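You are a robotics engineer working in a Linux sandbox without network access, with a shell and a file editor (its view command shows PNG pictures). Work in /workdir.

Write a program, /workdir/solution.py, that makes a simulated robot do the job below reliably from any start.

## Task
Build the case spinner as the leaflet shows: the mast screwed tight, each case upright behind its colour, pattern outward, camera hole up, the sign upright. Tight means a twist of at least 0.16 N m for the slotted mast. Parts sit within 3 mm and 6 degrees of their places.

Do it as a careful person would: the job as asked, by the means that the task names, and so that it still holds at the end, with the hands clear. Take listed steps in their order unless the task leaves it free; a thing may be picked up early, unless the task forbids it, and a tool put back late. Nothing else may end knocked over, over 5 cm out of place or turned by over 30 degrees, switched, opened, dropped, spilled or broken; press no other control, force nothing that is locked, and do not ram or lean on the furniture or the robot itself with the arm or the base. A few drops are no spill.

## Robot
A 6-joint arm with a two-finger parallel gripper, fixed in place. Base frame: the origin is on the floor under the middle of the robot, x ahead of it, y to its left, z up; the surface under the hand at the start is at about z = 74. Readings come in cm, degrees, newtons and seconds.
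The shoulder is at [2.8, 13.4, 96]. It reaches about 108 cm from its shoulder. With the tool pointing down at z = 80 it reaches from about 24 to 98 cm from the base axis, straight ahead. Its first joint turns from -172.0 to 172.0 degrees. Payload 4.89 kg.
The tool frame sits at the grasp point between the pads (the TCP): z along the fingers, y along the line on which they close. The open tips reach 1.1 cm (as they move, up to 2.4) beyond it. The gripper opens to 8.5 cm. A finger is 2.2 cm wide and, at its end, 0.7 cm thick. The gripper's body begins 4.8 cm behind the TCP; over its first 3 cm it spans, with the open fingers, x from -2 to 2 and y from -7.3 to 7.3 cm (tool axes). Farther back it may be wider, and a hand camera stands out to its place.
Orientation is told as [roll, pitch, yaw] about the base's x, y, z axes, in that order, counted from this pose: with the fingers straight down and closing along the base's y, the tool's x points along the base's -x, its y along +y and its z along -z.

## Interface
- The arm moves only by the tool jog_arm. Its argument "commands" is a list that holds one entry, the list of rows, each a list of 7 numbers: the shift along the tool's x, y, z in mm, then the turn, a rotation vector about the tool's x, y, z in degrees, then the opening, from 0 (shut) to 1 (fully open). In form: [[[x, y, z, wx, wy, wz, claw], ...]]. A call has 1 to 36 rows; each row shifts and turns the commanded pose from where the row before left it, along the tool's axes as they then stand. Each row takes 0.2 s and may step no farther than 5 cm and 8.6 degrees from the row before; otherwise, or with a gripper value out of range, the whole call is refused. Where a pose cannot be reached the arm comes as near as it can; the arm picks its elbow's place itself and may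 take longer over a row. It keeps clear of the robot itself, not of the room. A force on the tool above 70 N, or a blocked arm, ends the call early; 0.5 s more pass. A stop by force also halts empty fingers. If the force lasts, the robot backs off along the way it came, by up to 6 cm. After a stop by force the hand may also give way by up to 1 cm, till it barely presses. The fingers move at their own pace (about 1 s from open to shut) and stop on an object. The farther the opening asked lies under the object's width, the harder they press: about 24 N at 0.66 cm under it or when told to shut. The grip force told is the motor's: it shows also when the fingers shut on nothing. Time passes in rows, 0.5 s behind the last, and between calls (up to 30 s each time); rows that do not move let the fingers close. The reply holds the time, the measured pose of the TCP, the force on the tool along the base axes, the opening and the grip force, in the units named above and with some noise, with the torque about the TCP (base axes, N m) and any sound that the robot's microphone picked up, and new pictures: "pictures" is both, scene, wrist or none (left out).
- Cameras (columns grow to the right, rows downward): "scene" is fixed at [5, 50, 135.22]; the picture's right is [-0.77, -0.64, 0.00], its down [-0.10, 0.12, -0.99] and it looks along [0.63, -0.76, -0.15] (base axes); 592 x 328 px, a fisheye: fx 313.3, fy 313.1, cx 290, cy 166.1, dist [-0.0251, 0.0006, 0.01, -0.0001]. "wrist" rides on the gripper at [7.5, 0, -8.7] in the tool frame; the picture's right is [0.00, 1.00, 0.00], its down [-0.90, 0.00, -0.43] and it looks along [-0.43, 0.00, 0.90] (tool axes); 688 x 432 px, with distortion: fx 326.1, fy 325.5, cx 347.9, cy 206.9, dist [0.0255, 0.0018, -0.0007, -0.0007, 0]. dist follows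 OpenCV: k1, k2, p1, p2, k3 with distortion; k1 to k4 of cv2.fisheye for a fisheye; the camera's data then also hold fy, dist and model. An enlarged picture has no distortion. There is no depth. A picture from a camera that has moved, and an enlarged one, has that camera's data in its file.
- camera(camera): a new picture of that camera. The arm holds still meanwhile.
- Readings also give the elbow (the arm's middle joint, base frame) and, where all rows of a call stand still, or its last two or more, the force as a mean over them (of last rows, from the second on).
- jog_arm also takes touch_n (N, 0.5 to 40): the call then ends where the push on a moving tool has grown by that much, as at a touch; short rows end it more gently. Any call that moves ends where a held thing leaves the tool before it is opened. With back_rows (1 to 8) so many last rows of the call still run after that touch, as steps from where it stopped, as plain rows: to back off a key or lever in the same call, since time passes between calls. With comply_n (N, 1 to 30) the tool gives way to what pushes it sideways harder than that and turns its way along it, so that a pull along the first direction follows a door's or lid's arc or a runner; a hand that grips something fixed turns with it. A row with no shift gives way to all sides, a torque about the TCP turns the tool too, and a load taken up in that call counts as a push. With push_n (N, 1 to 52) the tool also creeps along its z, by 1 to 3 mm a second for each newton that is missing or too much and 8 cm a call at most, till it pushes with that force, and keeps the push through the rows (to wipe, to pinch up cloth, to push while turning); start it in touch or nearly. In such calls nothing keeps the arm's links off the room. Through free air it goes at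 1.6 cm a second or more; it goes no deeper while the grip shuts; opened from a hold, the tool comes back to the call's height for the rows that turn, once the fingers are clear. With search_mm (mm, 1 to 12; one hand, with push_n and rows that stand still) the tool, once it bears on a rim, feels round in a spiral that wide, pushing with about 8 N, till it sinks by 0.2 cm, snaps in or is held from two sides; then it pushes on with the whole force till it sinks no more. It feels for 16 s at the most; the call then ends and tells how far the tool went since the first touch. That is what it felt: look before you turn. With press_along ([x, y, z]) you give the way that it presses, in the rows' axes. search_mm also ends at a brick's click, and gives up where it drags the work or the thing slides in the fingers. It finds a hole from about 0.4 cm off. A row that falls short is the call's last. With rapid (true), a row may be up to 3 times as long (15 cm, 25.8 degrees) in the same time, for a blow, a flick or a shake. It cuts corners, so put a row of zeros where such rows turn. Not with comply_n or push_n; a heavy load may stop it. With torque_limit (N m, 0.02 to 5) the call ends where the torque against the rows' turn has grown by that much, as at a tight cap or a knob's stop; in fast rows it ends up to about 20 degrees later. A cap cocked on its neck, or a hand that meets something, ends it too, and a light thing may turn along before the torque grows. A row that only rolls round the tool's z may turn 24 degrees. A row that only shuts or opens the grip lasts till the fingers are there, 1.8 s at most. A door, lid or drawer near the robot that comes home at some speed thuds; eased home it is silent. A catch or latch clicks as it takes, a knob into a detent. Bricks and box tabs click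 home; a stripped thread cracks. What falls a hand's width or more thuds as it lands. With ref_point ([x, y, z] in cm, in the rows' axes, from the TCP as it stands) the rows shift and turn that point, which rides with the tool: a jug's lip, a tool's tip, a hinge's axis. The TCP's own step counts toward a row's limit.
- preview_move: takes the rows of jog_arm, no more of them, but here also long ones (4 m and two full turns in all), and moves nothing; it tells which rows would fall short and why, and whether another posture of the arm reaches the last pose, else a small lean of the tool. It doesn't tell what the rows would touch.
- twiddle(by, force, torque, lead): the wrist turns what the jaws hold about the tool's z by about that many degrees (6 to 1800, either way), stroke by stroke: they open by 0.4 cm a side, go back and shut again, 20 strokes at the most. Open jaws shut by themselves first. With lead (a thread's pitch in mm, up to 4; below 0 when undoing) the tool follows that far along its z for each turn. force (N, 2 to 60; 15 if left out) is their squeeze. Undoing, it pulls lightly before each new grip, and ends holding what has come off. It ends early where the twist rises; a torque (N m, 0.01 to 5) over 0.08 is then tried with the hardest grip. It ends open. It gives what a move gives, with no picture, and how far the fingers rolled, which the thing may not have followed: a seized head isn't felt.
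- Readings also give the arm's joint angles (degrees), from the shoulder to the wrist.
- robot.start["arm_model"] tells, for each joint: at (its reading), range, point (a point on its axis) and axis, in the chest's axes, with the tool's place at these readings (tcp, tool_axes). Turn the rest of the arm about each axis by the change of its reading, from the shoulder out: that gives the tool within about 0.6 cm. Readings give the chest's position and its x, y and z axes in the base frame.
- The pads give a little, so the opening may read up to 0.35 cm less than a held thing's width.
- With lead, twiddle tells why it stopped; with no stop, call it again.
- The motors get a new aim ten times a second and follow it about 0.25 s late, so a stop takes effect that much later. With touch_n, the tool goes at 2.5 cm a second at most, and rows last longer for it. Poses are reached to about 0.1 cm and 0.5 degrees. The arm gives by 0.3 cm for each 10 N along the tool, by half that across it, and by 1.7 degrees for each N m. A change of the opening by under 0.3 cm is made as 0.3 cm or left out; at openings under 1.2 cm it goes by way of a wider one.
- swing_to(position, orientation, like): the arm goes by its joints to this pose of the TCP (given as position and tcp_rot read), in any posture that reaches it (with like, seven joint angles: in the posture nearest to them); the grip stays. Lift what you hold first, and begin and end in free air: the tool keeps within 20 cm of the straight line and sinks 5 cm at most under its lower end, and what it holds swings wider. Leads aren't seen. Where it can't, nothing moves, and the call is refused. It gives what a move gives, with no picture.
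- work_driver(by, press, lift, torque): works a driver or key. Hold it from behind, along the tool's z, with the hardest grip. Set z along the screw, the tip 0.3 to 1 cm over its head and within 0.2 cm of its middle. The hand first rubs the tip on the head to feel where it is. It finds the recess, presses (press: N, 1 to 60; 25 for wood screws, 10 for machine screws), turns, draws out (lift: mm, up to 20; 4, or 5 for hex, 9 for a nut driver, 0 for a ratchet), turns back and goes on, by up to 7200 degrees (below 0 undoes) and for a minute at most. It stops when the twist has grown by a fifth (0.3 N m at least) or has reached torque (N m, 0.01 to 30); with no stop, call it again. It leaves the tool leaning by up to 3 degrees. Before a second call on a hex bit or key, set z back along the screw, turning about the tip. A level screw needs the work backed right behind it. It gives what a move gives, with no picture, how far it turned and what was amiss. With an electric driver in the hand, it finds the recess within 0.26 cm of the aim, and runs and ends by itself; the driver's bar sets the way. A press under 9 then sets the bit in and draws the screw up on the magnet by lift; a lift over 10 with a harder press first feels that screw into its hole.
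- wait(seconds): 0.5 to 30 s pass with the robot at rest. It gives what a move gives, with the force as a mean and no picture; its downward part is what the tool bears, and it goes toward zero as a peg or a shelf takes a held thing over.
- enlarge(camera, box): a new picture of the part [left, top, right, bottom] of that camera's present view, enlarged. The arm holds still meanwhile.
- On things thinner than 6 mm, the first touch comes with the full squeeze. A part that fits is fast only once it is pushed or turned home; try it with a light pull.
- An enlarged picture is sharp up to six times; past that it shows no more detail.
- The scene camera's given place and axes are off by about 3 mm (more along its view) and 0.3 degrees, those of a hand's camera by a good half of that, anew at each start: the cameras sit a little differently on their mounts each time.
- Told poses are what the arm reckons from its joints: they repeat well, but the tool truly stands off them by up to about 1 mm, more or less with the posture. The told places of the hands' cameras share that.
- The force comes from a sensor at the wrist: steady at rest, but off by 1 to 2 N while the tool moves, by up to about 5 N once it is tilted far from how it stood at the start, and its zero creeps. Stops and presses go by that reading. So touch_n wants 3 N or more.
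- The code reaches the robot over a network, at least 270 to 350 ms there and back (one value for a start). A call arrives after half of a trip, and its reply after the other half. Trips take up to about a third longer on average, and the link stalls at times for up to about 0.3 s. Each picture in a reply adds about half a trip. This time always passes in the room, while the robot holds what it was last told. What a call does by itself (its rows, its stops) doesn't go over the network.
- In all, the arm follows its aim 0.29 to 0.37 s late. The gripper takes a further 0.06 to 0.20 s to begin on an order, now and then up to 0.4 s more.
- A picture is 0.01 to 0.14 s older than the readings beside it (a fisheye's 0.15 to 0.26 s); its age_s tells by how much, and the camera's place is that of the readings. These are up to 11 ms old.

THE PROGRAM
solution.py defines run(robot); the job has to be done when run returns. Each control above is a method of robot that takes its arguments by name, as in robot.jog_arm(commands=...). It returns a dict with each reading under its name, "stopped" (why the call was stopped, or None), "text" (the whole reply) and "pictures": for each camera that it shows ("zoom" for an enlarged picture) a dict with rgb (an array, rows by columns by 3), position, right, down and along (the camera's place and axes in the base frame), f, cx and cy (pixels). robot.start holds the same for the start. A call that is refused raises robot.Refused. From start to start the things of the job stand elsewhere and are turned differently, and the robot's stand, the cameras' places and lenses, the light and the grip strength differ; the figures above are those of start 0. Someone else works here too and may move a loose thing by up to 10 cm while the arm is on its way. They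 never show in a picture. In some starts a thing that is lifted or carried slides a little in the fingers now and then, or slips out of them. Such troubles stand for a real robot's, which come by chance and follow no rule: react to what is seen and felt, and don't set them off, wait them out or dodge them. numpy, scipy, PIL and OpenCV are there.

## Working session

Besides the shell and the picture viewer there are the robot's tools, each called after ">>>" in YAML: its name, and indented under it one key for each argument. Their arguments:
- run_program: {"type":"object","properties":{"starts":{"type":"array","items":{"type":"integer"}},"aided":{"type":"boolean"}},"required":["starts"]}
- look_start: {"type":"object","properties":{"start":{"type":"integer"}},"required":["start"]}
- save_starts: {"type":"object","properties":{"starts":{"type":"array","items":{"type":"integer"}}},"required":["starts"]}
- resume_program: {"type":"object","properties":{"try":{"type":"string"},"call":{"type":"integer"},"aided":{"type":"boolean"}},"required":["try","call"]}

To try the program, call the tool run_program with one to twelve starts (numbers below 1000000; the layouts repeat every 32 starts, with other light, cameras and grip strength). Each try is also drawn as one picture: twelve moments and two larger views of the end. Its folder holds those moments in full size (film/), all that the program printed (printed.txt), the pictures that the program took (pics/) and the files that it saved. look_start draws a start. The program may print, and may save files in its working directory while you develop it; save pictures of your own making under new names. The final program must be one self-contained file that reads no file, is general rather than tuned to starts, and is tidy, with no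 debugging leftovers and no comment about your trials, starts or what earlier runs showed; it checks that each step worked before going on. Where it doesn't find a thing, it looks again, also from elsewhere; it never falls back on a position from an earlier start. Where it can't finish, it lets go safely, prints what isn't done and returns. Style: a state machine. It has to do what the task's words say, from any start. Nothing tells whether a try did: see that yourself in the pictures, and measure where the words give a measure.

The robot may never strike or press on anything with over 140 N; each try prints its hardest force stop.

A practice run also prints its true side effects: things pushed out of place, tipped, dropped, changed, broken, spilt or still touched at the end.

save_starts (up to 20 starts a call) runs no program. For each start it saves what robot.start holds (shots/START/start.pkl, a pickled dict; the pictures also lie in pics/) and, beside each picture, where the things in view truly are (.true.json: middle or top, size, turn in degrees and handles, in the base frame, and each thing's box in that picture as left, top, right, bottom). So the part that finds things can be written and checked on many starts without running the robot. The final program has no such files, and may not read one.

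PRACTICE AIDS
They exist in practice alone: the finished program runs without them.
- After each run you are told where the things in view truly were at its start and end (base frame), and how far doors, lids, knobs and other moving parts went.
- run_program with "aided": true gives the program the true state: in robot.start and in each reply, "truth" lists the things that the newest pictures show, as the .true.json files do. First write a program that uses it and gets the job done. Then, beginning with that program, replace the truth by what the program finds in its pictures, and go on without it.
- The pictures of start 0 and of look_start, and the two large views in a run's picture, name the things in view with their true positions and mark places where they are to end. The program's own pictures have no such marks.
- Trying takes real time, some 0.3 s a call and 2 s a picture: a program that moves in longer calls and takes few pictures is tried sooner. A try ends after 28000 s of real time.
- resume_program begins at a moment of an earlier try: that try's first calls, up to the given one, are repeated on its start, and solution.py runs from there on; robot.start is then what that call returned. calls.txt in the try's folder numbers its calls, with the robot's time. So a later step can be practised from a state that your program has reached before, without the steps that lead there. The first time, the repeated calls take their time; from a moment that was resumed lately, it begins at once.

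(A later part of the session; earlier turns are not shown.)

```bash
cd /workdir && cat src/50_world.py src/20_parts.py
```

```text
# --------------------------------------------------------------------------
# What is known of the table
# --------------------------------------------------------------------------

# How far a pose may be off, in shift and turn:
GUESSED = (1.5, 1.5, 0.6, 5.0, 5.0, 15.0)
LEVEL = (1.0, 1.0, 0.02, 0.1, 0.1, 10.0)        # standing flat on what is under it
IN_A_RACK = (1.0, 1.0, 0.02, 4.0, 0.1, 10.0)    # along its own axes
PROPPED = (0.4, 0.3, 0.02, 2.0, 0.1, 1.0)       # on edge between the fingers, along its own axes
SEATED = (0.3, 0.3, 0.5, 3.0, 3.0, 3.0)
BUILT_IN = (0.15, 0.15, 0.02, 0.2, 0.2, 1.5)
ON_THE_POST = (0.3, 0.3, 0.02, 0.1, 0.1, 10.0)
AT_HAND = (0.3, 0.3, 0.03, 0.2, 0.2, 1.5)       # just seen from near by
GRIPPED = (0.15, 0.06, 0.04, 1.5, 0.5, 1.0)     # along the tool's axes
SLID = (0.8, 0.06, 0.8, 1.0, 8.0, 1.0)
WELL_SEEN = 0.5


class World:
    """The things that were found, and the means to find them."""

    def __init__(self, things=()):
        self.things = list(things)

    def every(self, kind):
        return [thing for thing in self.things if thing.kind is kind and not thing.is_lost]

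    def the(self, kind):
        if not self.every(kind):
            raise Trouble(f'the {kind.name} is not in sight')
        return self.every(kind)[0]

    def loose(self, kind):
        return [thing for thing in self.every(kind) if thing.base is None]

    def missing(self):
        return [kind for kind, count in NEEDED.items() if len(self.every(kind)) < count]

    def move(self, thing, where):
        """Gives a thing a new pose; what is built in on it goes along."""
        for rider in self.things:
            if rider.base is thing:
                self.move(rider, where @ inverse(thing.pose) @ rider.pose)
        thing.pose = where

    def floor(self, x, y, below=math.inf):
        """The height of what a thing would rest on, of the flat things that begin below some height."""
        height = np.full(np.shape(x), TABLE_TOP)
        for kind, top in ((MAT, MAT_THICKNESS), (FOOT, FOOT_TOP), (DISC, DISC_PLATE)):
            for thing in [thing for thing in self.every(kind) if thing.pose[2, 3] < below]:
                local = carry(inverse(thing.pose), np.stack([x, y, 0 * x + thing.pose[2, 3]], -1))
                local[..., 2] = kind.solids[0].centre[2]
                height = np.where(kind.solids[0].distance(local) < 0, np.maximum(height, thing.pose[2, 3] + top), height)
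        return height

    def grounded(self, thing, spared):
        """The same thing as it would lie flat on what is under it."""
        flat = thing.levelled(thing.middle)
        lowest = carry(flat.pose, flat.kind.corners)[:, 2].min()
        under = World([other for other in self.things if other is not spared])
        return Thing(thing.kind, shift(z=under.floor(*flat.middle[:2], lowest + 0.6) - lowest) @ flat.pose)

    def rack_for(self, thing):
        """The rack that an upright case or sign must be standing in, unless that is known already."""
        place, racks = carry(thing.pose, UP) - UP, self.every(thing.kind.rack)
        if (thing.kind.rack is None or thing.rest != 'upright' or place[2] > TABLE_TOP + 2
                or len(racks) == sum(kind.rack is thing.kind.rack for kind in NEEDED)
                or any(math.dist(rack.pose[:3, 3], place) < 4 for rack in racks)):
            return []
        return [Thing(thing.kind.rack, shift(*place) @ turn(z=heading(thing.pose[:3, 0])))]

    def fit(self, thing, views, spread, spared=None, **options):
        others = [other for other in self.things if not other.is_lost and other is not spared and other.kind is not MAT]
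        return Fit(thing, views, others + self.rack_for(thing), spread, **options)

    def follow(self, thing, views, spread, **options):
        """Brings a thing's pose up to date; tells whether the views show it near where it was."""
        fit = self.fit(thing, views, spread, **options)
        if fit.support >= WELL_SEEN:
            self.move(thing, fit.pose)
        return fit.support >= WELL_SEEN

    def follow_along(self, thing, view, span):
        """Finds a flat part that stands on edge up to a span along its own line; tells whether it is seen."""
        fits = [self.fit(Thing(thing.kind, thing.pose @ shift(x)), [view], PROPPED, thing, frame=thing.pose, reaches=(0.8, 0.4, 0.2, 0.1))
                for x in np.arange(-span, span + 0.1, 0.5)]
        best = max(fits, key=lambda fit: fit.support + fit.all_round)
        thing.pose = thing.pose @ shift((inverse(thing.pose) @ best.pose)[0, 3])
        return best.support > WELL_SEEN - 0.1

    def follow_spinner(self, views):
        """Brings the foot, with all that is built on it, and the disc's turn up to date; tells whether they are still there."""
        foot = self.the(FOOT)
        top = next((disc for disc in self.every(DISC) if disc.base), foot)
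        holders = [Solid(carry(inverse(top.pose) @ holder.pose, solid.points), solid.paint)
                   for holder in self.every(HOLDER) if holder.base for solid in HOLDER.solids]
        whole = Kind('spinner', top.kind.solids + holders, top.kind.period)
        fit = self.fit(Thing(whole, top.pose), views, ON_THE_POST, top, reaches=(0.8, 0.4, 0.2, 0.12))
        if fit.support < WELL_SEEN + 0.15:
            hull = Hull(views, top.middle - 14, top.middle + 14, lambda x, y: 0 * x + top.pose[2, 3], [])
            fits = [self.fit(Thing(whole, guess), views, ON_THE_POST, top) for guess in hull.guesses(top.kind, top.kind.rests['upright'], 2)]
            fit = max([fit] + [other for other in fits if other.support > fit.support + 0.1], key=lambda fit: fit.support)
        if fit.support >= WELL_SEEN:
            self.move(foot, shift(*(fit.pose - top.pose)[:2, 3]) @ foot.pose)
            self.move(top, top.pose @ turn(z=heading((inverse(top.pose) @ fit.pose)[:3, 0])))
        return not fit.is_refuted

    def settle(self, thing, views, spared=None, **options):
        """Fits a guess to views; one that all but rests flat on what is under it is taken to do so."""
        spared = spared or thing
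        fit = self.fit(thing, views, GUESSED, spared, **options)
        flat = self.grounded(fit.thing, spared)
        distance, angle = math.dist(flat.middle, fit.thing.middle), gap(flat.pose, fit.pose)[1]
        if angle > 25 or distance > (2.2 if flat.is_on_edge else 1.2) or (flat.is_on_edge and flat.footing[2, 3] > TABLE_TOP + 1):
            return fit
        if flat.is_on_edge:
            level = self.fit(flat, views, IN_A_RACK, spared, frame=flat.footing, reaches=(1.2, 0.8, 0.4, 0.2))
        else:
            level = self.fit(flat, views, LEVEL, spared, reaches=(0.8, 0.4, 0.2))
        leeway = 0.25 if thing.kind is MAST or (distance < 0.35 and angle < 4) else 0.13
        return level if level.support > fit.support - leeway else fit

    def recognise(self, thing, views):
        """Fits a thing anew; a holder looks much the same when it is turned over, so it is tried each way round."""
        guesses = thing.flips() if thing.kind is HOLDER else [thing]
        return max((self.settle(guess, views, thing) for guess in guesses), key=lambda fit: fit.support)

    def is_taken(self, thing):
        """Tells whether another part is known to be in this one's place."""
        body = carry(thing.pose, thing.kind.body)
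        return any((other.distance(body) < 0.05).mean() > (0.12 if other.kind is thing.kind else 0.45)
                   for kind in NEEDED for other in self.every(kind) if math.dist(other.middle, thing.middle) < 20)

    def search(self, kind, views, low, high, least=WELL_SEEN):
        """Adds the things of a kind that are missing and that the views show over an area."""
        wanted = NEEDED.get(kind, 1) - len(self.every(kind))
        screens = [thing for thing in self.things if thing.kind not in (MAT, FOOT, DISC) and not thing.is_lost]
        hull = Hull(views, low, high, self.floor, screens)
        fits = []
        for rank, attitude in enumerate([*kind.rests.values(), *kind.props]):
            guesses = hull.guesses(kind, attitude, 3 + (1 if rank else 3) * wanted)
            fits += [self.settle(Thing(kind, guess), views, reaches=(1.5, 0.8, 0.4, 0.2)) for guess in guesses]
            if wanted == 1 and any(fit.support > 0.8 and not self.is_taken(fit.thing) for fit in fits):
                break
        for _ in range(wanted):
            fits = [fit for fit in fits if fit.support > least - 0.15 and not self.is_taken(fit.thing)]
            fits = [self.settle(fit.thing, views, reaches=(0.5, 0.2)) for fit in fits]
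            best = max(fits, key=lambda fit: fit.support, default=None)
            if best is None or best.support < least:
                break
            fits.remove(best)
            self.add(self.right_way_round(best.thing, views) if kind.rack else self.recognise(best.thing, views).thing)

    def right_way_round(self, part, views):
        """Of the poses of a flat part that have the same outline, the one with its mark where that is seen."""
        def cover(thing):
            pixels = [(view, view.project(carry(thing.pose, thing.kind.mark))) for view in views]
            paints = [sample(view.paint(thing.kind.solids[0].paint), at[None])[0][view.shows(at)] for view, at in pixels]
            return np.hstack([1.0, *paints]).mean()

        return self.settle(min(part.flips(), key=cover), views, reaches=(0.5, 0.2)).thing

    def add(self, thing):
        lost = [other for other in self.things if other.kind is thing.kind and other.is_lost]
        if lost:
            self.things.remove(min(lost, key=lambda other: math.dist(other.middle, thing.middle)))
        self.things += [thing] + self.rack_for(thing)

    def search_table(self, kinds, views, least=WELL_SEEN):
        """Searches the mat and the table round it; twice, since a part that is found explains what it hides."""
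        middle = self.the(MAT).middle[:2]
        for kind in kinds * 2:
            if kind in self.missing():
                self.search(kind, views, middle - (27, 56), middle + (19.5, 56), least)

    def find_peg(self, views):
        """Adds the peg that the mast stands on or has fallen from."""
        for mast in self.every(MAST):
            if mast.rest == 'upright':
                self.things.append(Thing(MAST_PEG, mast.pose))
            else:
                self.search(MAST_PEG, views, mast.middle[:2] - 9, mast.middle[:2] + 9)

    def is_gone(self, thing, views):
        """Tells whether views should show a thing plainly and do not."""
        views = [view for view in views if math.dist(thing.middle, view.eye[:3, 3]) < 50
                 and view.shows(view.project(carry(thing.pose, thing.kind.corners))).mean() > 0.8]
        return self.fit(thing, views, SEATED, reaches=(0.5, 0.25)).is_refuted

    def check_loose_things(self, views):
        for thing in [thing for kind in NEEDED if kind is not FOOT for thing in self.loose(kind)]:
            thing.is_lost = self.is_gone(thing, views)


# --------------------------------------------------------------------------
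# The parts. Each has its origin under its middle and z up as it is built in.
# --------------------------------------------------------------------------

TABLE_TOP = 74.0
MAT_THICKNESS = 0.8
COLOURS = ('blue', 'pink', 'orange', 'green')   # round the disc, counter-clockwise from its x axis
FOOT_TOP, SHOULDER, STUD_TOP = 1.2, 5.7, 7.1
RING_HEIGHT, DISC_PLATE, DISC_HEIGHT = 0.9, 0.4, 2.6
PEG_CIRCLE, PEG_HEIGHT = 5.8, 0.95
HOLDER_FLOOR, HOLDER_FRONT, HOLDER_HEIGHT = 0.9, 3.3, 6.0
CASE_HALF, CASE_HEIGHT, CASE_WALL = 4.25, 14.9, 0.2
MAST_HEIGHT, MAST_HEAD, SLOT_DEPTH = 15.8, 2.8, 1.7
THREAD_PITCH, THREAD_LENGTH = 1.25, 0.5
SIGN_HEIGHT = 6.0
CAMERA_HOLE = np.mgrid[0.9:1.6:4j, -0.5:-0.5:1j, 12.5:12.9:3j].reshape(3, -1).T   # the half that lies off a case's middle
SIGN_BAND = np.mgrid[-5:5:25j, 0:0:1j, 5.2:5.6:2j].reshape(3, -1).T                 # the pattern along the sign's top
BOX_RESTS = {'upright': np.eye(4), 'on its back': turn(x=-90), 'on its front': turn(x=90),
             'on its left end': turn(y=-90), 'on its right end': turn(y=90)}
BOX_PROPS = [turn(x=tilt) @ turn(y=side) for side in (0, 90) for tilt in (25, 45, 67)]  # as it may lean on something


class Kind:
    """The shape of a sort of part, the turn about z that leaves it as it was, and the ways it can rest.

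    A flat part also has a rack to stand in, and a mark: points that lack its paint and so tell which way round it is.
    """

    def __init__(self, name, solids, period=360, rests=None, rack=None, mark=None, lying_looks=None):
        self.name, self.solids, self.period, self.rack, self.mark = name, solids, period, rack, mark
        self.lying_looks = lying_looks or solids
        self.corners = np.vstack([solid.points for solid in solids])
        self.centre = (self.corners.max(0) + self.corners.min(0)) / 2
        self.half = self.corners.max(0) - self.centre
        self.radius = np.linalg.norm(self.corners - self.centre, axis=1).max()
        self.body = np.unique(np.vstack([s.lattice(max(0.6, s.radius / 8)) for s in solids if s.is_hard]), axis=0)
        self.rests = {name: self.grounded(attitude) for name, attitude in (rests or {'upright': np.eye(4)}).items()}
        self.props = [self.grounded(attitude) for attitude in BOX_PROPS if rests is BOX_RESTS]

    def looks(self, where):
        """The solids that the camera sees at a pose."""
        return self.solids if abs(where[2, 2]) > 0.7 else self.lying_looks

    def grounded(self, attitude):
        """The pose with this attitude that has the middle over the origin and the lowest point at z = 0."""
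        middle = carry(attitude, self.centre)
        return shift(-middle[0], -middle[1], -carry(attitude, self.corners)[:, 2].min()) @ attitude


def disc_solids():
    solids = [lathe([(9.49, 0), (9.49, DISC_PLATE - 0.03)], sides=24),
              lathe([(9.51, DISC_PLATE - 0.03), (9.51, DISC_PLATE - 0.01)], 'white', sides=72, is_hard=False),
              lathe([(1.7, DISC_PLATE), (1.7, DISC_HEIGHT)], sides=16)]
    arc = np.linspace(-1, 1, 17) * math.acos(7.1 / 9.12)
    field = [(9.12 * math.cos(a), 9.12 * math.sin(a), z) for a in arc for z in (DISC_PLATE - 0.01, DISC_PLATE)]
    peg = box((-0.3, 0.3), (-0.3, 0.3), (DISC_PLATE, DISC_PLATE + PEG_HEIGHT)).points
    for side, colour in enumerate(COLOURS):
        solids.append(Solid(carry(turn(z=90 * side), field), colour, is_hard=False))
        solids += [Solid(carry(turn(z=90 * side) @ shift(PEG_CIRCLE, y), peg)) for y in (-3, 3)]
    return solids


def holder_solids():
    """The tall wall is on the +y side."""
    wall = [(x, y, z) for x in (-4.65, 4.65)
            for y, z in ((0.945, 0), (0.945, HOLDER_HEIGHT), (0.8, HOLDER_HEIGHT), (0.645, HOLDER_HEIGHT - 0.3), (0.645, 0))]
    return [box((-4.65, 4.65), (-0.945, 0.945), (0, HOLDER_FRONT), 'purple'), Solid(wall, 'purple')]


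def case_solids(colour):
    """The pattern faces -y and the hollow side +y; the side walls are cut away below the top corners."""
    arc = np.radians([0, 22.5, 45, 67.5, 90])

    def slab(layers, top_end, bottom_end):
        points = []
        for side, (y, inset) in itertools.product((-1, 1), layers):
            x = side * (CASE_HALF - 1.1 + (1.1 - inset) * np.cos(arc))
            rise = (1.1 - inset) * np.sin(arc)
            top = zip(x, CASE_HEIGHT - 1.1 + rise) if top_end is None else [(x[0], top_end[side > 0])]
            bottom = zip(x, 1.1 - rise) if bottom_end is None else [(x[0], bottom_end[side > 0])]
            points += [(a, y, z) for a, z in (*top, *bottom)]
        return Solid(points, colour)

    back = [(-0.58, 0.45), (-0.5, 0.2), (-0.35, 0.06), (-0.15, 0.0)]
    full = back + [(0.4, 0.0), (0.58, 0.08)]
    return [slab(back, None, None), slab(full, None, (12.4, 11.9)), slab(full, (10.4, 8.9), None)]


def mast_solids():
    """The slot runs along x."""
    neck = MAST_HEIGHT - MAST_HEAD
    return [lathe([(1.6, neck), (1.6, MAST_HEIGHT)], 'black'), lathe([(0.8, 2.4), (0.8, neck)], 'metal', sides=24),
            lathe([(1.1, 0), (1.1, 1.8), (0.8, 2.4)], 'metal', sides=24)]


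def mast_gleam():
    """Of a lying mast's polished shaft only the strip that does not mirror the mat stands out."""
    return [mast_solids()[0], lathe([(0.62, 1.8), (0.62, MAST_HEIGHT - MAST_HEAD)], 'gleam', sides=16),
            lathe([(0.85, 0), (0.85, 1.8)], 'gleam', sides=16)]


MAT = Kind('mat', [box((-15.5, 15.5), (-40, 40), (MAT_THICKNESS - 0.05, MAT_THICKNESS), 'mat'),
                   box((-12, 12), (-36, 36), (0, 0.1))], 180)
FOOT = Kind('foot', [lathe([(7.6, 0), (7.6, FOOT_TOP - 0.25), (7.52, FOOT_TOP - 0.08), (7.35, FOOT_TOP)], 'black', sides=72),
                     lathe([(0.8, FOOT_TOP), (0.8, SHOULDER - 0.15), (0.65, SHOULDER)], sides=16),
                     lathe([(0.4, SHOULDER), (0.4, STUD_TOP)], sides=12)], 0)
RING = Kind('ring', [lathe([(2.4, 0), (2.4, RING_HEIGHT)], 'yellow')], 0)
COLLAR = Kind('collar', [lathe([(1.5, 0), (1.5, RING_HEIGHT)], 'black')], 0)
DISC = Kind('disc', disc_solids())
MAST = Kind('mast', mast_solids(), 0, {'upright': np.eye(4), 'lying': turn(y=87.8)}, lying_looks=mast_gleam())
HOLDER = Kind('holder', holder_solids(), 360, BOX_RESTS)
MAST_PEG = Kind('peg', [lathe([(0.33, 0), (0.33, 1.0)], 'wood', sides=16)], 0)
CASE_RACK = Kind('rack', [box((-4.1, 4.1), y, (0, 2.4)) for y in ((-1.5, -0.7), (0.7, 1.5))])
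SIGN_RACK = Kind('rack', [box((-4.1, 4.1), y, (0, 1.4)) for y in ((-1.0, -0.3), (0.3, 1.0))])
CASES = {colour: Kind(colour + ' case', case_solids(colour), 360, BOX_RESTS, CASE_RACK, CAMERA_HOLE) for colour in COLOURS}
SIGN = Kind('sign', [box((-5.49, 5.49), (-0.19, 0.19), (0, SIGN_HEIGHT - 0.02), 'paper'),
                     box((-5.5, 5.5), (-0.2, 0.2), (SIGN_HEIGHT - 0.02, SIGN_HEIGHT), 'white', is_hard=False)],
            180, BOX_RESTS, SIGN_RACK, SIGN_BAND)
NEEDED = {FOOT: 1, DISC: 1, **{case: 1 for case in CASES.values()}, HOLDER: 4, MAST: 1, SIGN: 1, RING: 1, COLLAR: 1}


class Thing:
    """A thing in the room, at the pose where it was last seen."""

    def __init__(self, kind, where):
        self.kind, self.pose = kind, where
        self.base = None        # what it is built in on
        self.is_lost = False    # it is no longer where it was last seen

    @property
    def middle(self):
        return carry(self.pose, self.kind.centre)

    def distance(self, points):
        local = carry(inverse(self.pose), points)
        return np.min([solid.distance(local) for solid in self.kind.solids if solid.is_hard], axis=0)

    @property
    def rest(self):
        """The name of the way of resting that is nearest to its attitude."""
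        if self.kind is MAST:
            return 'upright' if self.pose[2, 2] > 0.7 else 'lying'
        return max(self.kind.rests, key=lambda name: self.kind.rests[name][2, :3] @ self.pose[2, :3])

    @property
    def is_on_edge(self):
        """Whether it is a flat part that stands as it would in a rack."""
        return self.kind.rack is not None and abs(self.pose[2, 1]) < 0.7

    @property
    def footing(self):
        """The frame that has its origin under the thing's middle, and z up as it rests."""
        return self.pose @ inverse(self.kind.rests[self.rest])

    @property
    def as_taken(self):
        """The pose that the fingers go by: a flat part that leans in its rack counts as hanging plumb under its top."""
        if not self.is_on_edge or self.footing[2, 2] < 0.975 or carry(self.pose, self.kind.corners)[:, 2].min() > TABLE_TOP + 1.3:
            return self.pose
        return self.levelled(carry(self.footing, 1.7 * carry(self.kind.rests[self.rest], self.kind.centre))).pose

    def flips(self):
        """The thing as it is, and turned over about each of its axes, unless that stands it on its head."""
        middle = shift(*self.kind.centre)
        poses = [self.pose @ middle @ flip @ inverse(middle) for flip in (turn(), turn(z=180), turn(x=180), turn(y=180))]
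        return [Thing(self.kind, where) for i, where in enumerate(poses) if i == 0 or where[2, 2] > -0.9]

    def levelled(self, pivot):
        """The same thing, tilted about a point to lie exactly as its way of resting has it."""
        if self.kind is MAST and self.rest == 'lying':
            axis = self.pose[:3, 2]
            now, meant = axis, carry(turn(z=heading(axis)), MAST.rests['lying'][:3, 2])
        else:
            now, meant = self.pose[:3, :3] @ self.kind.rests[self.rest][2, :3], UP
        tilt = turn(*unit(np.cross(now, meant)) * angle_between(now, meant))
        return Thing(self.kind, shift(*pivot) @ tilt @ shift(*-pivot) @ self.pose)
```

```bash
cd /workdir && cat src/30_hand.py; cat tmp/q1.py; cat dev/inject.py; cat devbuild.sh
```

```text
# --------------------------------------------------------------------------
# The hand and the arm
# --------------------------------------------------------------------------

FULL_OPENING = 8.5
POINTING_DOWN = np.diag([-1.0, 1.0, -1.0])
WRIST_RANGE = 165.0
ARM_RADIUS = 6.7


def tip_reach(width):
    """How far the finger tips stand beyond the TCP at an opening."""
    return math.sqrt(5.715 ** 2 - (width / 2 - 0.49) ** 2) - 3.2


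def hand_links(width):
    """The links of both fingers as (one end, other end, radius, half width); the ends are (y, z) in the tool frame."""
    face, tip = width / 2, tip_reach(width)
    swing = math.asin(3.76 / 5.715) - math.asin((face - 0.49) / 5.715) - 0.12
    knuckle = (3.06 + 3.45 * math.cos(swing), -8.34 + 3.45 * math.sin(swing))
    inner, outer = (face + 0.78, tip - 4.49), (face + 2.57, tip - 5.0)
    links = [((face + 0.35, tip - 0.35), (face + 0.35, tip - 3.5), 0.35, 1.1),
             ((face + 0.9, tip - 1.0), (face + 0.9, tip - 4.0), 0.42, 0.85),
             (inner, outer, 0.6, 1.4), (outer, knuckle, 0.65, 1.35),
             (knuckle, (3.06, -8.34), 0.65, 0.7), (inner, (1.27, -7.7), 0.65, 1.85)]
    return [((side * a[0], a[1]), (side * b[0], b[1]), radius, half) for side in (-1, 1) for a, b, radius, half in links]


@functools.lru_cache(maxsize=256)
def hand_balls(width):
    """Balls (x, y, z, radius) in the tool frame that fill the fingers, the hand's body, the camera and the wrist."""
    balls = []
    for a, b, radius, half in hand_links(width):
        spine = np.linspace(a, b, math.ceil(math.dist(a, b) / radius / 1.3) + 1)
        across = np.linspace(radius - half, half - radius, math.ceil(2 * (half - radius) / radius / 1.3) + 1)
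        balls += [(x, y, z, radius) for y, z in spine for x in across]
    balls += [(0, y, -6.4, 1.6) for y in (-1.2, 0, 1.2)] + [(0, y, -8.4, 1.7) for y in (-2.6, -0.9, 0.9, 2.6)]
    balls += [(2.6 * math.cos(a), 2.6 * math.sin(a), -11.4, 1.25) for a in np.arange(12) * math.pi / 6]
    balls += [(0, 0, z, 3.9) for z in (-14, -16, -18, -21)] + [(0, 0, -25, 5.5)]
    balls += [(8.3, 0, -10, 2.0), (6, 0, -11.4, 0.8), (4.6, 0, -12, 0.8)]
    balls += [(-4.4, y, z, 1.3) for y in (-0.6, 0.6) for z in (-9.4, -11.2)]
    return np.array(balls)


def tool_pose(position, yaw, lean=(0.0, 0.0)):
    """The tool at a yaw, then leant from straight down by a level rotation vector."""
    return shift(*position) @ turn(*lean) @ turn(z=yaw) @ pose(POINTING_DOWN)


class Kinematics:
    """The arm's joints for poses of the tool, in the posture with the elbow up and the wrist down."""

    def __init__(self, start):
        model = start['arm_model']
        points = np.array(model['point']) + start['chest position']
        tcp = np.array(model['tcp']) + start['chest position']
        across = np.array(model['axis'][1])
        shoulder, elbow, wrist = (p - across * ((p - points[0]) @ across) for p in points[[1, 3, 4]])
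        bend, roll = np.array(model['axis'][5]), np.array(model['axis'][6])
        self.origin = shoulder
        self.upper, self.fore = math.dist(shoulder, elbow), math.dist(elbow, wrist)
        self.link = abs((points[6] - points[4]) @ bend)
        self.hand = abs((tcp - points[5]) @ roll)
        self.offset = (tcp - roll * self.hand - shoulder) @ across

    def solve(self, tools):
        """For each pose: its reserve of reach, the last joint's angle, and points along the wrist and the forearm."""
        x_axis, z_axis = tools[:, :3, 0], tools[:, :3, 2]
        centre = tools[:, :3, 3] - self.hand * z_axis - self.origin
        flat = np.maximum(np.hypot(centre[:, 0], centre[:, 1]), self.offset + 1e-6)
        first = np.arctan2(centre[:, 1], centre[:, 0]) - np.arcsin(self.offset / flat)
        out = np.stack([np.cos(first), np.sin(first), 0 * first], -1)
        across = np.cross(UP, out)
        sideways = (z_axis * across).sum(1)
        link = np.cross(unit(z_axis - across * sideways[:, None]), across)
        wrist = centre - self.offset * across - self.link * link
        span = np.linalg.norm(wrist, axis=1)
        last = np.degrees(np.arctan2(-(x_axis * np.cross(z_axis, link)).sum(1), -(x_axis * link).sum(1)))
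        reserve = np.minimum.reduce([self.upper + self.fore - 0.7 - span, span - 22.0, flat - 24.0,
                                     40 * (0.94 - np.abs(sideways)), 20 * ((link * out).sum(1) - 0.1),
                                     WRIST_RANGE - np.abs(last)])
        along = np.minimum(self.fore, (self.fore ** 2 - self.upper ** 2 + span ** 2) / (2 * span))[:, None]
        to_elbow = unit(np.sqrt(np.abs(self.fore ** 2 - along ** 2)) * np.cross(unit(wrist), across) - along * unit(wrist))
        points = [y * across for y in (-2, 3, 8, self.offset)] + [self.offset * across + link * self.link / 2]
        points += [to_elbow * distance for distance in (5, 10, 15, 20, 25)]
        return reserve, last, np.stack(points, 1) + (wrist + self.origin)[:, None]

    def reserve(self, tool):
        return self.solve(tool[None])[0][0]

    def attitude(self, tool):
        """The tool's lean, and its yaw unwrapped so that the last joint stays in its range."""
        z_axis = tool[:3, 2]
        lean = unit(np.cross(-UP, z_axis)) * angle_between(-UP, z_axis)
        yaw = heading(-(turn(*-lean) @ tool)[:3, 0])
        expected = heading(tool[:3, 3] - self.hand * z_axis - self.origin) - 12 - self.solve(tool[None])[1][0]
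        return np.array([lean[0], lean[1], expected + wrap(yaw - expected)])

    def between(self, a, b, stride, swing):
        """Poses on the straight way from a to b, without a, at most a stride and a swing apart; it starts and ends gently."""
        first, last = self.attitude(a), self.attitude(b)
        count = math.ceil(max(math.dist(a[:3, 3], b[:3, 3]) / stride, np.linalg.norm(last - first) / swing))
        steps = [0.35, *[1.0] * max(0, count - 1), 0.5, 0.15] if count > 1 else [1.0]
        poses = []
        for share in np.cumsum(steps) / sum(steps):
            attitude = first + share * (last - first)
            poses.append(tool_pose(a[:3, 3] + share * (b[:3, 3] - a[:3, 3]), attitude[2], attitude[:2]))
        return poses


class Arm:
    """Moves the tool to poses in the base frame, and keeps the last readings."""

    def __init__(self, robot):
        self.robot = robot
        self.reading = robot.start
        self.kinematics = Kinematics(robot.start)
        self.offset = np.zeros(3)
        self.aim = self.tool
        self.opening = FULL_OPENING

    @property
    def told(self):
        axes = Rotation.from_euler('xyz', self.reading['tcp_rot'], degrees=True).as_matrix()
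        return pose(axes @ POINTING_DOWN, self.reading['position'])

    @property
    def tool(self):
        return shift(*self.offset) @ self.told

    @property
    def width(self):
        return self.reading['width']

    @property
    def force(self):
        return np.array(self.reading['wrist_force'])

    def agree_with(self, tool):
        """Counts further moves from where the camera's data put the tool."""
        self.offset = (tool - self.told)[:3, 3]
        self.aim = pose(self.aim[:3, :3], tool[:3, 3])

    def call(self, control, **arguments):
        """Runs a control that moves the tool by itself, and gives its reply's text."""
        self.reading = getattr(self.robot, control)(**arguments)
        self.aim = self.tool
        return self.reading['text']

    def run(self, poses, **options):
        """Goes through poses that lie a row apart; tells why it was stopped, if it was."""
        for first in range(0, len(poses), 36):
            batch, rows, begin = poses[first:first + 36], [], self.aim
            for before, after in zip([begin] + batch, batch):
                step = inverse(before) @ after
                rows.append([*map(float, 10 * step[:3, 3]), *map(float, rotation_vector(step[:3, :3])),
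                             self.opening / FULL_OPENING])
            self.reading = self.robot.jog_arm(commands=[rows], pictures='none', **options)
            self.aim, text = batch[-1], self.reading['text']
            if "row's line" in text:
                way = unit(self.aim[:3, 3] - begin[:3, 3])
                self.aim = shift(*way * ((self.tool - self.aim)[:3, 3] @ way)) @ self.aim
            distance, angle = gap(self.aim, self.tool)
            is_free = np.linalg.norm(self.force) < 5
            if 'the measured one' in text or distance > 1.5 or (is_free and (distance > 0.45 or angle > 1.2)):
                self.aim = self.tool
            if self.reading['stopped'] or 'stopped in row' in text or 'out of reach' in text:
                return self.reading['stopped'] or text
        return None

    def move(self, *waypoints, stride=4.0, swing=8.0, **options):
        poses, last = [], self.aim
        for waypoint in waypoints:
            if max(gap(last, waypoint)) > 1e-3:
                poses += self.kinematics.between(last, waypoint, stride, swing) + [waypoint]
            last = waypoint
        return self.run(poses[:-1], **options)

    def feel(self, *waypoints, force, stride=0.4):
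        """Goes through poses, but no farther than a touch; tells whether it was stopped."""
        return self.move(*waypoints, stride=stride, swing=2.0, touch_n=force) is not None

    def press_down(self, force, search):
        """Feels round for a hole, at most so many mm off, and pushes what is held down into it."""
        row = [0.0] * 6 + [self.opening / FULL_OPENING]
        self.call('jog_arm', commands=[[row] * 3], pictures='none', push_n=force, search_mm=search,
                  press_along=(-self.aim[2, :3]).tolist())

    def set_opening(self, width):
        if min(width, FULL_OPENING) != self.opening:
            self.opening = min(width, FULL_OPENING)
            self.run([self.aim])
exec(open('/workdir/tmp/rv.py').read().split("if __name__")[0])
def use(run):
    Rb.start=snaps(run)[0]['start']; st=pickle.load(open('/workdir/shots/0/start.pkl','rb')); Rb.start['pictures']=st['pictures']
def stuck(run):
    """call of the first 'no way' choose"""
    c=None; out=[]
    for l in open(f'/workdir/runs/{run}/log.txt'):
        if l.startswith('CHOOSE'): c=int(l.split('call=')[1].split()[0])
        if 'no way' in l: out.append(c)
    return out
def show(items,cols=3,scale=0.66):
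    ims=[]
    for run,c in items:
        use(run); job,v=at(run,c); T=[t for t in job.world.things if not t.is_lost]
        im=draw(v,T,T,sc=1); cv2.putText(im,f'{run[-3:]}:{c}',(5,25),0,0.9,(0,255,255),2); ims.append(cv2.resize(im,None,fx=scale,fy=scale,interpolation=cv2.INTER_AREA))
    sheet(ims,cols)
def chain(job,step,thing):
    import time
    for i in range(5):
        t0=time.time()
        p=next(iter(job.planner.plans(thing,step.seats(),step.rise)),None); fin=p is not None
        p=p or job.planner.detour(thing,step.seats(),step.rise)
        if not p: print('NONE'); return
        K=job.arm.kinematics
        print('final' if fin else 'detour', f'c={p.cost:.1f}', thing.rest, K.attitude(thing.as_taken@p.grasp.tool).round(), '->', Thing(thing.kind,p.goal).rest, p.goal[:3,3].round(), K.attitude(p.goal@p.grasp.tool).round(), 'tcp',p.grasp.tool[:3,3].round(1),p.grasp.width,round(p.grasp.opening,1), f'{time.time()-t0:.1f}s')
        if fin: return
        thing.pose=p.goal
STUCK=[('028_start%d'%n,k) for n,k in ((192,0),(199,0),(201,0),(202,0),(210,0),(212,0),(195,0),(195,2))]
def stuck_job(run,k):
    use(run); job,s=job_at(run,stuck(run)[k],'choose')
    if any(t.is_lost for t in job.world.things) or True:
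        S=[s for s in snaps(run) if s['tag']=='choose' and s['call']==stuck(run)[k]]; job=Job(Rb()); restore(job,S[0])
        for s in S:
            if not any(t[3] for t in s['things']): restore(job,s); break
    step=job.due()[0]; step=[s for s in job.due() if job.world.loose(s.kind)][0]
    return job,step,job.world.loose(step.kind)[0]
def why(job,thing,n=4):
    P=job.planner; others=P.obstacles(thing); rows=[]
    for g in GRASPS[thing.kind]:
        tool=thing.as_taken@g.tool
        if P.strain(tool[None],[LIFT*UP,-APPROACH*tool[None][:,:3,2]])[0]==math.inf: continue
        itself=Thing(CASE_SHELL if thing.kind.rack is CASE_RACK else thing.kind, thing.as_taken)
        a=P.clearances([shift(z=r)@tool for r in (0,2,LIFT)],g.width,others).min(1)
        b=P.clearances([tool@shift(z=-d) for d in (0,1.2,2.5,4,6,8,10)],g.opening,others+[itself]).min(1)
        gaps=np.minimum(np.r_[a,9],b); i=gaps.argmin()
        rows.append((gaps[i].round(2),(['table']+[o.kind.name for o in others]+['self'])[i],round(g.width,1),g.tool[:3,3].round(1).tolist(),job.arm.kinematics.attitude(tool).round().tolist()))
    print('  reachable',len(rows))
    for r in sorted(rows,key=lambda r:-r[0])[:n]: print('   ',*r)

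MOST_SETBACKS = 13
DROPS = dict(case=0.5, holder=0.2, sign=0.4, mast=0.25, disc=0.1, ring=0.1, collar=0.1)
_travel = Job.travel
def travel(job, goal):
    rng = DEV.setdefault('rng', np.random.default_rng(int(job.robot.start['pictures']['wrist']['rgb'].sum())))
    seen = DEV.setdefault('seen', [])
    if job.is_carrying and job.step and job.step not in seen:
        seen.append(job.step); thing, grasp = job.plan.thing, job.plan.grasp
        if rng.random() < DROPS[thing.kind.name.split()[-1]]:
            poses, last = [], job.arm.aim
            for w in job.planner.route(job.arm.aim, goal, grasp.width, thing, grasp):
                if max(gap(last, w)) > 1e-3: poses += job.arm.kinematics.between(last, w, 2.5, 6.0)
                last = w
            job.arm.run(poses[:rng.integers(2, len(poses))])
            log('  INJECTED DROP', thing.kind.name, carry(job.arm.tool @ inverse(grasp.tool), thing.kind.centre))
            job.arm.set_opening(grasp.width + 1.5); job.arm.set_opening(0.0); job.check_grip()
    return _travel(job, goal)
Job.travel = travel
#!/bin/sh
cd /workdir && python build.py dev/truth.py dev/snap.py dev/trace.py "$@"
```

```bash
cd /workdir && cat src/40_sight.py
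```

```text
# --------------------------------------------------------------------------
# Seeing
# --------------------------------------------------------------------------

# Hue range, and the chroma at which a pixel begins to count, both taken against the mat's colour.
HUES = {'blue': (80, 135, 0.2), 'green': (-168, -120, 0.17), 'orange': (-70, -16, 0.5), 'pink': (-5, 35, 0.26),
        'purple': (2, 56, 0.2), 'wood': (-58, -25, 0.22), 'yellow': (-85, -51, 0.33)}


def log_colours(rgb):
    """Red and blue against green, and the brightness, as logarithms."""
    levels = np.log(rgb + 4.0)
    return levels[..., 0] - levels[..., 1], levels[..., 2] - levels[..., 1], levels.max(-1)


def sample(image, pixels):
    pixels = pixels.astype(np.float32)
    return cv2.remap(image, pixels[..., 0], pixels[..., 1], cv2.INTER_LINEAR, borderMode=cv2.BORDER_CONSTANT)


def told_place(picture):
    axes = np.array([picture['right'], picture['down'], picture['along']]).T
    return pose(Rotation.from_matrix(axes).as_matrix(), picture['position'])


class Camera:
    """The hand camera: its told place on the tool, how far it truly sits off that, and the mat's colour in it."""

    def __init__(self, picture, tool):
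        self.mount = inverse(tool) @ told_place(picture)
        self.error = np.eye(4)
        self.tint = None

    def learn_tint(self, view):
        """Takes the commonest dull colour on the table in front of the robot for the mat's."""
        spots = np.mgrid[45:95, -30:50, TABLE_TOP:TABLE_TOP + 1].reshape(3, -1).T
        pixels = view.project(spots)
        red, blue, _ = log_colours(sample(view.rgb, pixels[None, view.shows(pixels)])[0])
        counts, reds, blues = np.histogram2d(red, blue, 30, [(-0.3, 0.1), (-0.3, 0.2)])
        i, j = np.unravel_index(cv2.blur(counts, (3, 3)).argmax(), counts.shape)
        alike = np.hypot(red - reds[i:i + 2].mean(), blue - blues[j:j + 2].mean()) < 0.04
        self.tint = np.median(red[alike]), np.median(blue[alike])

    def learn_mount(self, views):
        """Parts the told place on the tool from the steady offset between the arm's and the camera's readings."""
        terms = np.vstack([np.hstack([view.reading[:3, :3], np.eye(3)]) for view in views])
        offsets = np.hstack([(view.told - view.reading)[:3, 3] for view in views])
        turns = Rotation.from_matrix([view.reading[:3, :3].T @ view.told[:3, :3] for view in views])
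        self.mount = pose(turns.mean().as_matrix(), np.linalg.lstsq(terms, offsets, rcond=None)[0][:3])


class View:
    """One picture of the hand camera."""

    def __init__(self, picture, camera, reading, width):
        self.camera, self.reading, self.told = camera, reading, told_place(picture)
        self.rgb = cv2.GaussianBlur(picture['rgb'].astype(np.float32), (0, 0), 0.6)
        self.focal = np.array([picture['f'], picture.get('fy', picture['f'])])
        self.centre = np.array([picture['cx'], picture['cy']])
        self.bulge = picture.get('dist', np.zeros(4))[:4]
        self.maps = {}
        clear = np.zeros(self.rgb.shape[:2], np.uint8)
        clear[2:int(0.955 * len(clear)), 2:-2] = 1
        fingers = hand_balls(round(min(FULL_OPENING, width), 1))
        fingers = fingers[(fingers[:, 2] > -9) & (fingers[:, 0] < 3)]
        centres = carry(self.tool, fingers[:, :3])
        depths = carry(inverse(self.eye), centres)[:, 2]
        for pixel, depth, radius in zip(self.project(centres), depths, fingers[:, 3]):
            if depth > 2:
                cv2.circle(clear, tuple(map(int, pixel)), int(self.focal[0] * (radius + 0.27) / depth), 0, -1)
        self.clear = clear

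    @property
    def eye(self):
        return self.told @ self.camera.error

    @property
    def tool(self):
        return self.told @ inverse(self.camera.mount)

    def project(self, points):
        local = carry(inverse(self.eye), points)
        flat = np.clip(local[..., :2] / np.maximum(local[..., 2:], 1e-3), -4, 4)
        x, y = flat[..., 0], flat[..., 1]
        k1, k2, p1, p2 = self.bulge
        square = x * x + y * y
        gain = 1 + square * (k1 + k2 * square) + 2 * (p1 * y + p2 * x)
        return np.stack([x * gain + p2 * square, y * gain + p1 * square], -1) * self.focal + self.centre

    def shows(self, pixels):
        """Which pixels lie in the picture and are not covered by the fingers."""
        height, width = self.clear.shape
        return self.clear[np.clip(pixels[..., 1], 0, height - 1).astype(int),
                          np.clip(pixels[..., 0], 0, width - 1).astype(int)] > 0

    def paint(self, name):
        """How much each pixel looks like a paint, from 0 to 1."""
        if not self.maps:
            red, blue, light = log_colours(cv2.GaussianBlur(self.rgb, (0, 0), 0.6))
            red, blue = red - self.camera.tint[0], blue - self.camera.tint[1]
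            chroma = np.hypot(red, blue)
            on_mat = light[(chroma < 0.03) & (self.clear > 0)]
            light = light - (np.percentile(on_mat, 60) if len(on_mat) > 2000 else np.percentile(light, 55))
            self.maps = {'hue': np.degrees(np.arctan2(blue, red)), 'chroma': chroma, 'light': light,
                         'grey': 0.77 * red + 0.64 * blue, 'warm': 0.64 * red - 0.77 * blue}
        if name not in self.maps:
            self.maps[name] = self.likeness(name, *(self.maps[key] for key in ('hue', 'chroma', 'light', 'grey', 'warm')))
        return self.maps[name]

    @staticmethod
    def likeness(name, hue, chroma, light, grey, warm):
        if name in HUES:
            low, high, least = HUES[name]
            return ramp(hue, low - 4, low + 4) * ramp(-hue, -high - 4, -high + 4) * ramp(chroma, least, least + 0.15)
        dull = ramp(-chroma, -0.32, -0.22)
        if name == 'mat':
            return ramp(-chroma, -0.08, -0.04) * ramp(light, -1.2, -0.8)
        if name == 'white':
            return dull * ramp(light, -0.05, 0.25) * np.maximum(ramp(chroma, 0.03, 0.07), ramp(light, 0.25, 0.35))
        if name == 'paper':
            return dull * ramp(chroma, 0.05, 0.09) * ramp(light, -1.1, -0.8)
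        if name == 'gleam':
            return dull * ramp(grey, 0.02, 0.08)
        if name == 'metal':
            return dull * np.maximum(ramp(np.abs(light), 0.12, 0.35), ramp(chroma, 0.03, 0.07))
        neutral = ramp(grey, 0.04, 0.09) * ramp(-np.abs(warm), -0.14, -0.07) * ramp(-light, -0.2, 0.05)
        return dull * np.maximum(neutral, ramp(-light, 0.9, 1.3))


def first_hits(things, eye, rays):
    """For each ray: how far it goes, and the paint that it meets."""
    depths, paints = np.full(len(rays), np.inf), np.full(len(rays), None)

    def passing(centre, radius, directions):
        return centre @ centre - np.maximum(directions @ centre, 0) ** 2 < radius ** 2

    for thing in things:
        if not passing(thing.middle - eye, thing.kind.radius, rays).any():
            continue
        local_eye, local_rays = carry(inverse(thing.pose), eye), rays @ thing.pose[:3, :3]
        for solid in thing.kind.looks(thing.pose):
            near = np.flatnonzero(passing(solid.centre - local_eye, solid.radius, local_rays))
            if len(near):
                entries = solid.entry(local_eye, local_rays[near])
                is_first = entries < depths[near]
                depths[near[is_first]], paints[near[is_first]] = entries[is_first], solid.paint
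    return depths, paints


def outline(thing, view, others):
    """Points on the visible outlines of a thing's painted solids, with outward normals in the picture and paints."""
    eye = view.eye
    points, tangents, paints = [], [], []
    for solid in thing.kind.looks(thing.pose):
        corners = carry(thing.pose, solid.points)
        if solid.paint is None or ((corners - eye[:3, 3]) @ eye[:3, 2]).min() < 2:
            continue
        local = carry(inverse(eye), corners)
        flat = local[:, :2] / local[:, 2:] * view.focal
        loop = cv2.convexHull(flat.astype(np.float32), returnPoints=False)[:, 0]
        after = np.roll(loop, -1)
        lengths = np.linalg.norm(flat[after] - flat[loop], axis=1)
        ends = np.cumsum(lengths)
        marks = np.arange(1.0, ends[-1], max(3.0, ends[-1] / 110))
        side = np.searchsorted(ends, marks)
        steps = (corners[after] - corners[loop])[side]
        points.append(corners[after][side] - steps * ((ends[side] - marks) / lengths[side])[:, None])
        tangents.append(unit(steps))
        paints += [solid.paint] * len(marks)
    if not paints:
        return np.zeros((0, 3)), np.zeros((0, 2)), np.array([], object)
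    points, tangents, paints = np.vstack(points), np.vstack(tangents), np.array(paints, object)
    pixels = view.project(points)
    along = unit(view.project(points + 0.02 * tangents) - pixels)
    normals = np.stack([along[:, 1], -along[:, 0]], -1)
    keep = view.shows(pixels + 3 * normals) & view.shows(pixels - 3 * normals)
    points, tangents, normals, paints = points[keep], tangents[keep], normals[keep], paints[keep]
    reach = np.linalg.norm(points - eye[:3, 3], axis=1)
    rays = (points - eye[:3, 3]) / reach[:, None]
    outward = unit(np.cross(tangents, rays)) / view.focal[0]
    depths, met = first_hits([thing, *others], eye[:3, 3], unit(np.vstack([rays + k * outward for k in (-1.0, 0.3, 2.5)])))
    (inner, _, outer), (inner_paint, near_paint, outer_paint) = np.split(depths, 3), np.split(met, 3)
    keep = ((inner_paint == paints) & (inner > reach - 2 * thing.kind.radius)
            & (near_paint != paints) & (outer_paint != paints) & (outer > reach - 0.5))
    return points[keep], normals[keep], paints[keep]


def find_edges(view, pixels, normals, paints, radius):
    """Along each normal: the offset of the likeliest border of the paint, and how clear it is from 0 to 1."""
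    offsets = np.arange(-radius - 3, radius + 4)
    lines = pixels[:, None] + offsets[None, :, None] * normals[:, None]
    aside = normals[:, None, ::-1] * (1, -1)
    colours = sum(sample(view.rgb, lines + step * aside) for step in (-1, 0, 1)) / 3
    likeness = np.zeros(lines.shape[:2])
    for paint in set(paints):
        likeness[paints == paint] = sample(view.paint(paint), lines[paints == paint])
    colours[paints == 'gleam'] = 100 + 60 * likeness[paints == 'gleam', :, None]
    slope = np.linalg.norm(colours[:, 4:-2] - colours[:, 2:-4], axis=-1)
    contrast = slope / (colours[:, 3:-3].mean(-1) + 25)
    inside = np.maximum(likeness[:, 1:-5], likeness[:, 2:-4])
    outside = np.minimum(likeness[:, 5:-1], likeness[:, 6:])
    border = np.where((paints == 'metal')[:, None], 0.25 + 0.5 * inside, (0.2 + 0.8 * inside) * (1 - 0.9 * outside))
    clarity = ramp(contrast, 0.03, 0.16) * border
    clarity[:, 1:-1] *= (slope[:, 1:-1] >= slope[:, :-2]) & (slope[:, 1:-1] >= slope[:, 2:])
    clarity[:, [0, -1]] = 0
    clarity *= view.shows(lines[:, 3:-3])
    appeal = clarity * np.sqrt(np.minimum(contrast, 0.6)) * np.exp(-0.7 * (offsets[3:-3] / radius) ** 2)
    rows, best = np.arange(len(pixels)), np.clip(appeal.argmax(1), 1, 2 * radius - 1)
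    before, peak, after = (slope[rows, best + step] for step in (-1, 0, 1))
    return best - radius + np.clip(0.5 * (after - before) / (2 * peak - before - after + 1e-6), -0.5, 0.5), clarity[rows, best]


class Match:
    """The outline of a thing in one view, paired with the edges found near it."""

    def __init__(self, thing, view, others, reach):
        self.thing, self.view = thing, view
        points, self.normals, paints = outline(thing, view, others)
        self.points = carry(inverse(thing.pose), points)
        self.scale = view.focal[0] / max(5.0, math.dist(thing.middle, view.eye[:3, 3]))
        self.play = 0.17 * self.scale * (paints == 'gleam')     # a gleam's width varies
        self.radius = int(np.clip(reach * self.scale, 3, 30) + self.play.max(initial=0))
        self.edges, self.clarity = view.project(points), np.zeros(len(points))
        if len(points):
            offsets, self.clarity = find_edges(view, self.edges, self.normals, paints, self.radius)
            self.edges = self.edges + offsets[:, None] * self.normals

    def misses(self):
        return ((self.edges - self.view.project(carry(self.thing.pose, self.points))) * self.normals).sum(1)

    def hits(self):
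        return ramp(self.clarity, 0.12, 0.35) * ramp(self.play - np.abs(self.misses()), -1.4 - 0.05 * self.scale, -0.7)

    def equations(self, slack):
        """Weighted misses, and how they change as the thing and as the camera is shifted and turned."""
        eye, points, misses = self.view.eye, carry(self.thing.pose, self.points), self.misses()
        local = carry(inverse(eye), points)
        pull = np.c_[self.normals, -(self.normals * local[:, :2]).sum(1) / local[:, 2]] * self.view.focal[0] / local[:, 2:]
        in_room = pull @ eye[:3, :3].T
        by_thing = np.c_[in_room, np.radians(np.cross(points - self.thing.middle, in_room))]
        by_camera = -np.c_[pull, np.radians(np.cross(local, pull))]
        leeway = max(0.8, slack * self.radius) + 2 * self.play
        weights = np.sqrt(self.clarity * min(1.0, 40 / len(points))) / (1 + (misses / leeway) ** 2) / (1 + self.play)
        return misses * weights, by_thing * weights[:, None], by_camera * weights[:, None]


def stiffness_of(thing, spread, frame):
    """How firmly a thing's middle is tied to its pose, if that may be off by a spread of shifts and turns in a frame."""
    frame = shift(*thing.middle) if frame is None else frame
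    into_frame = np.kron(np.eye(2), frame[:3, :3].T)
    into_frame[:3, 3:] = frame[:3, :3].T @ np.radians(np.cross(np.eye(3), frame[:3, 3] - thing.middle)).T
    stiffness = into_frame.T @ np.diag(1 / np.square(spread)) @ into_frame
    if thing.kind.period == 0:
        stiffness[3:, 3:] += 1e4 * np.outer(thing.pose[:3, 2], thing.pose[:3, 2])
    return stiffness


def adjust(things, views, others, spread, frame=None, reaches=(1.2, 0.6, 0.3, 0.15), camera=None):
    """Moves things, and a camera if one is given, until their outlines lie on the edges in the views."""
    stiffness = [stiffness_of(thing, spread, frame) for thing in things]
    if camera:
        stiffness.append(np.diag(1 / np.square([0.2, 0.2, 0.4, 0.25, 0.25, 0.25])))
    prior = block_diag(*stiffness)
    moved, matches = np.zeros(len(prior)), []
    for reach in reaches:
        matches = [Match(thing, view, [other for other in others if other is not thing], reach)
                   for thing in things for view in views]
        matches = [match for match in matches if len(match.points) >= 4]
        for slack in (1.0, 0.5, 0.25):
            normal, right = prior.copy(), -prior @ moved
            for match in matches:
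                misses, by_thing, by_camera = match.equations(slack)
                terms, first = np.zeros((len(misses), len(prior))), 6 * things.index(match.thing)
                terms[:, first:first + 6] = by_thing
                if camera:
                    terms[:, -6:] = by_camera
                normal += terms.T @ terms
                right += terms.T @ misses
            step = np.linalg.solve(normal, right)
            moved += step
            for thing, six in zip(things, step.reshape(-1, 6)):
                thing.pose = shift(*thing.middle) @ screw(six) @ shift(*-thing.middle) @ thing.pose
            if camera:
                camera.error = camera.error @ screw(step[-6:])
    return matches


class Fit:
    """A thing fitted to views, and how well they bear it out: as a whole, and with its four sides counting alike."""

    def __init__(self, thing, views, others, spread, **options):
        self.thing = Thing(thing.kind, thing.pose)
        matches = adjust([self.thing], views, [other for other in others if other is not thing], spread, **options)
        self.pose = self.thing.pose
        hits = np.hstack([[], *(match.hits() for match in matches)])
        sides = np.hstack([[], *(np.arctan2(*match.normals.T) for match in matches)])
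        sides = np.round(sides / (math.pi / 2)) % 4
        self.count = len(hits)
        self.support = hits.sum() / (self.count + 8)
        self.is_refuted = self.count > 30 and self.support < 0.25
        self.all_round = np.mean([(hits[sides == side].sum() + 1) / ((sides == side).sum() + 2) for side in range(4)])


class Hull:
    """How well the views agree that a paint fills the space over an area of the table."""
    PITCH = 0.5

    def __init__(self, views, low, high, floor, screens):
        self.views, self.layers = views, {}
        self.open = [view.clear.astype(np.float32) for view in views]
        for (view, mask), thing in itertools.product(zip(views, self.open), screens):
            for solid in thing.kind.solids:
                corners = carry(thing.pose, solid.points)
                if carry(inverse(view.eye), corners)[:, 2].min() > 2:
                    cv2.fillConvexPoly(mask, cv2.convexHull(view.project(corners).round().astype(np.int32)), 0)
        x, y = np.mgrid[low[0]:high[0]:self.PITCH, low[1]:high[1]:self.PITCH]
        self.ground = np.stack([x, y, floor(x, y)], -1)

    def layer(self, paint, height):
        key = paint, round(height, 1)
        if key not in self.layers:
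            total, count = 0.0, 0.0
            for view, mask in zip(self.views, self.open):
                pixels = view.project(self.ground + height * UP)
                shown = sample(mask, pixels)
                total, count = total + shown * sample(view.paint(paint), pixels), count + shown
            self.layers[key] = ((total / np.maximum(count, 1)) ** 2).astype(np.float32)
        return self.layers[key]

    def scores(self, kind, placed):
        """For each spot: how well the part, placed over it like this, fills the hull and ends where that ends."""
        painted = [solid for solid in kind.looks(placed) if solid.paint]
        heights = carry(placed, np.vstack([solid.points for solid in painted]))[:, 2]
        low, high = heights.min(), heights.max()
        levels = [high - 0.1] if high - low < 1.3 else np.linspace(low + 0.4, high - 0.15, min(5, 2 + int((high - low) / 3)))
        size = math.ceil((kind.radius + 1.5) / self.PITCH)
        x, y = np.mgrid[-size:size + 1, -size:size + 1] * self.PITCH
        total, count = 0.0, 0
        for level in levels:
            spots = carry(inverse(placed), np.stack([x, y, 0 * x + level], -1))
            paints = np.full(x.shape, None)
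            for solid in painted:
                paints[(spots @ solid.planes[:, :3].T + solid.planes[:, 3]).max(-1) < 0.18] = solid.paint
            for paint in set(paints.flat) - {None}:
                inside = (paints == paint).astype(np.uint8)
                rim = cv2.dilate(inside, np.ones((7, 7), np.uint8)) - cv2.dilate(inside, np.ones((3, 3), np.uint8))
                weight = 0.3 if paint == 'metal' else 1.0
                template = weight * (inside / inside.sum() - 0.8 * rim / rim.sum())
                total = total + cv2.filter2D(self.layer(paint, level), -1, template, borderType=cv2.BORDER_CONSTANT)
                count += weight
        return total / count

    def guesses(self, kind, attitude, most):
        """The likeliest poses of a part that rests with a given attitude."""
        found = []
        for yaw in np.arange(0, max(kind.period, 1) if attitude[2, 2] == 1 else 360, min(15.0, 90 / kind.radius)):
            scores = self.scores(kind, turn(z=yaw) @ attitude)
            is_peak = (scores >= cv2.dilate(scores, np.ones((9, 9), np.uint8))) & (scores > 0.15)
            found += [(score, yaw, spot) for score, spot in zip(scores[is_peak], self.ground[is_peak])]
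        kept = []
        for score, yaw, spot in sorted(found, key=lambda guess: -guess[0]):
            if len(kept) < most and not any(abs(wrap(yaw - y)) < 50 and math.dist(spot, s) < 3.5 for y, s in kept):
                kept.append((yaw, spot))
        return [shift(*spot) @ turn(z=yaw) @ attitude for yaw, spot in kept]


def slot_heading(view, top):
    """The direction of the slot across the mast's top: along it the brightness changes least."""
    along, across = np.mgrid[-1:1:81j, -0.9:0.9:91j]
    spots, light = np.stack([along, across, 0 * along], -1), np.log(view.rgb.mean(-1) + 10)
    headings = np.arange(0, 180, 0.25)
    profiles = [sample(light, view.project(carry(top @ turn(z=angle), spots))).mean(0) for angle in headings]
    strengths = np.square(np.diff(profiles)).sum(1)
    best = headings[strengths.argmax()]
    offsets = wrap(2 * (headings - best)) / 2
    weights = np.maximum(strengths - 0.7 * strengths.max(), 0) * (np.abs(offsets) < 20)
    if strengths.max() < 3 * np.median(strengths):
        raise Trouble("the mast's slot cannot be made out")
    return best + weights @ offsets / weights.sum()
```

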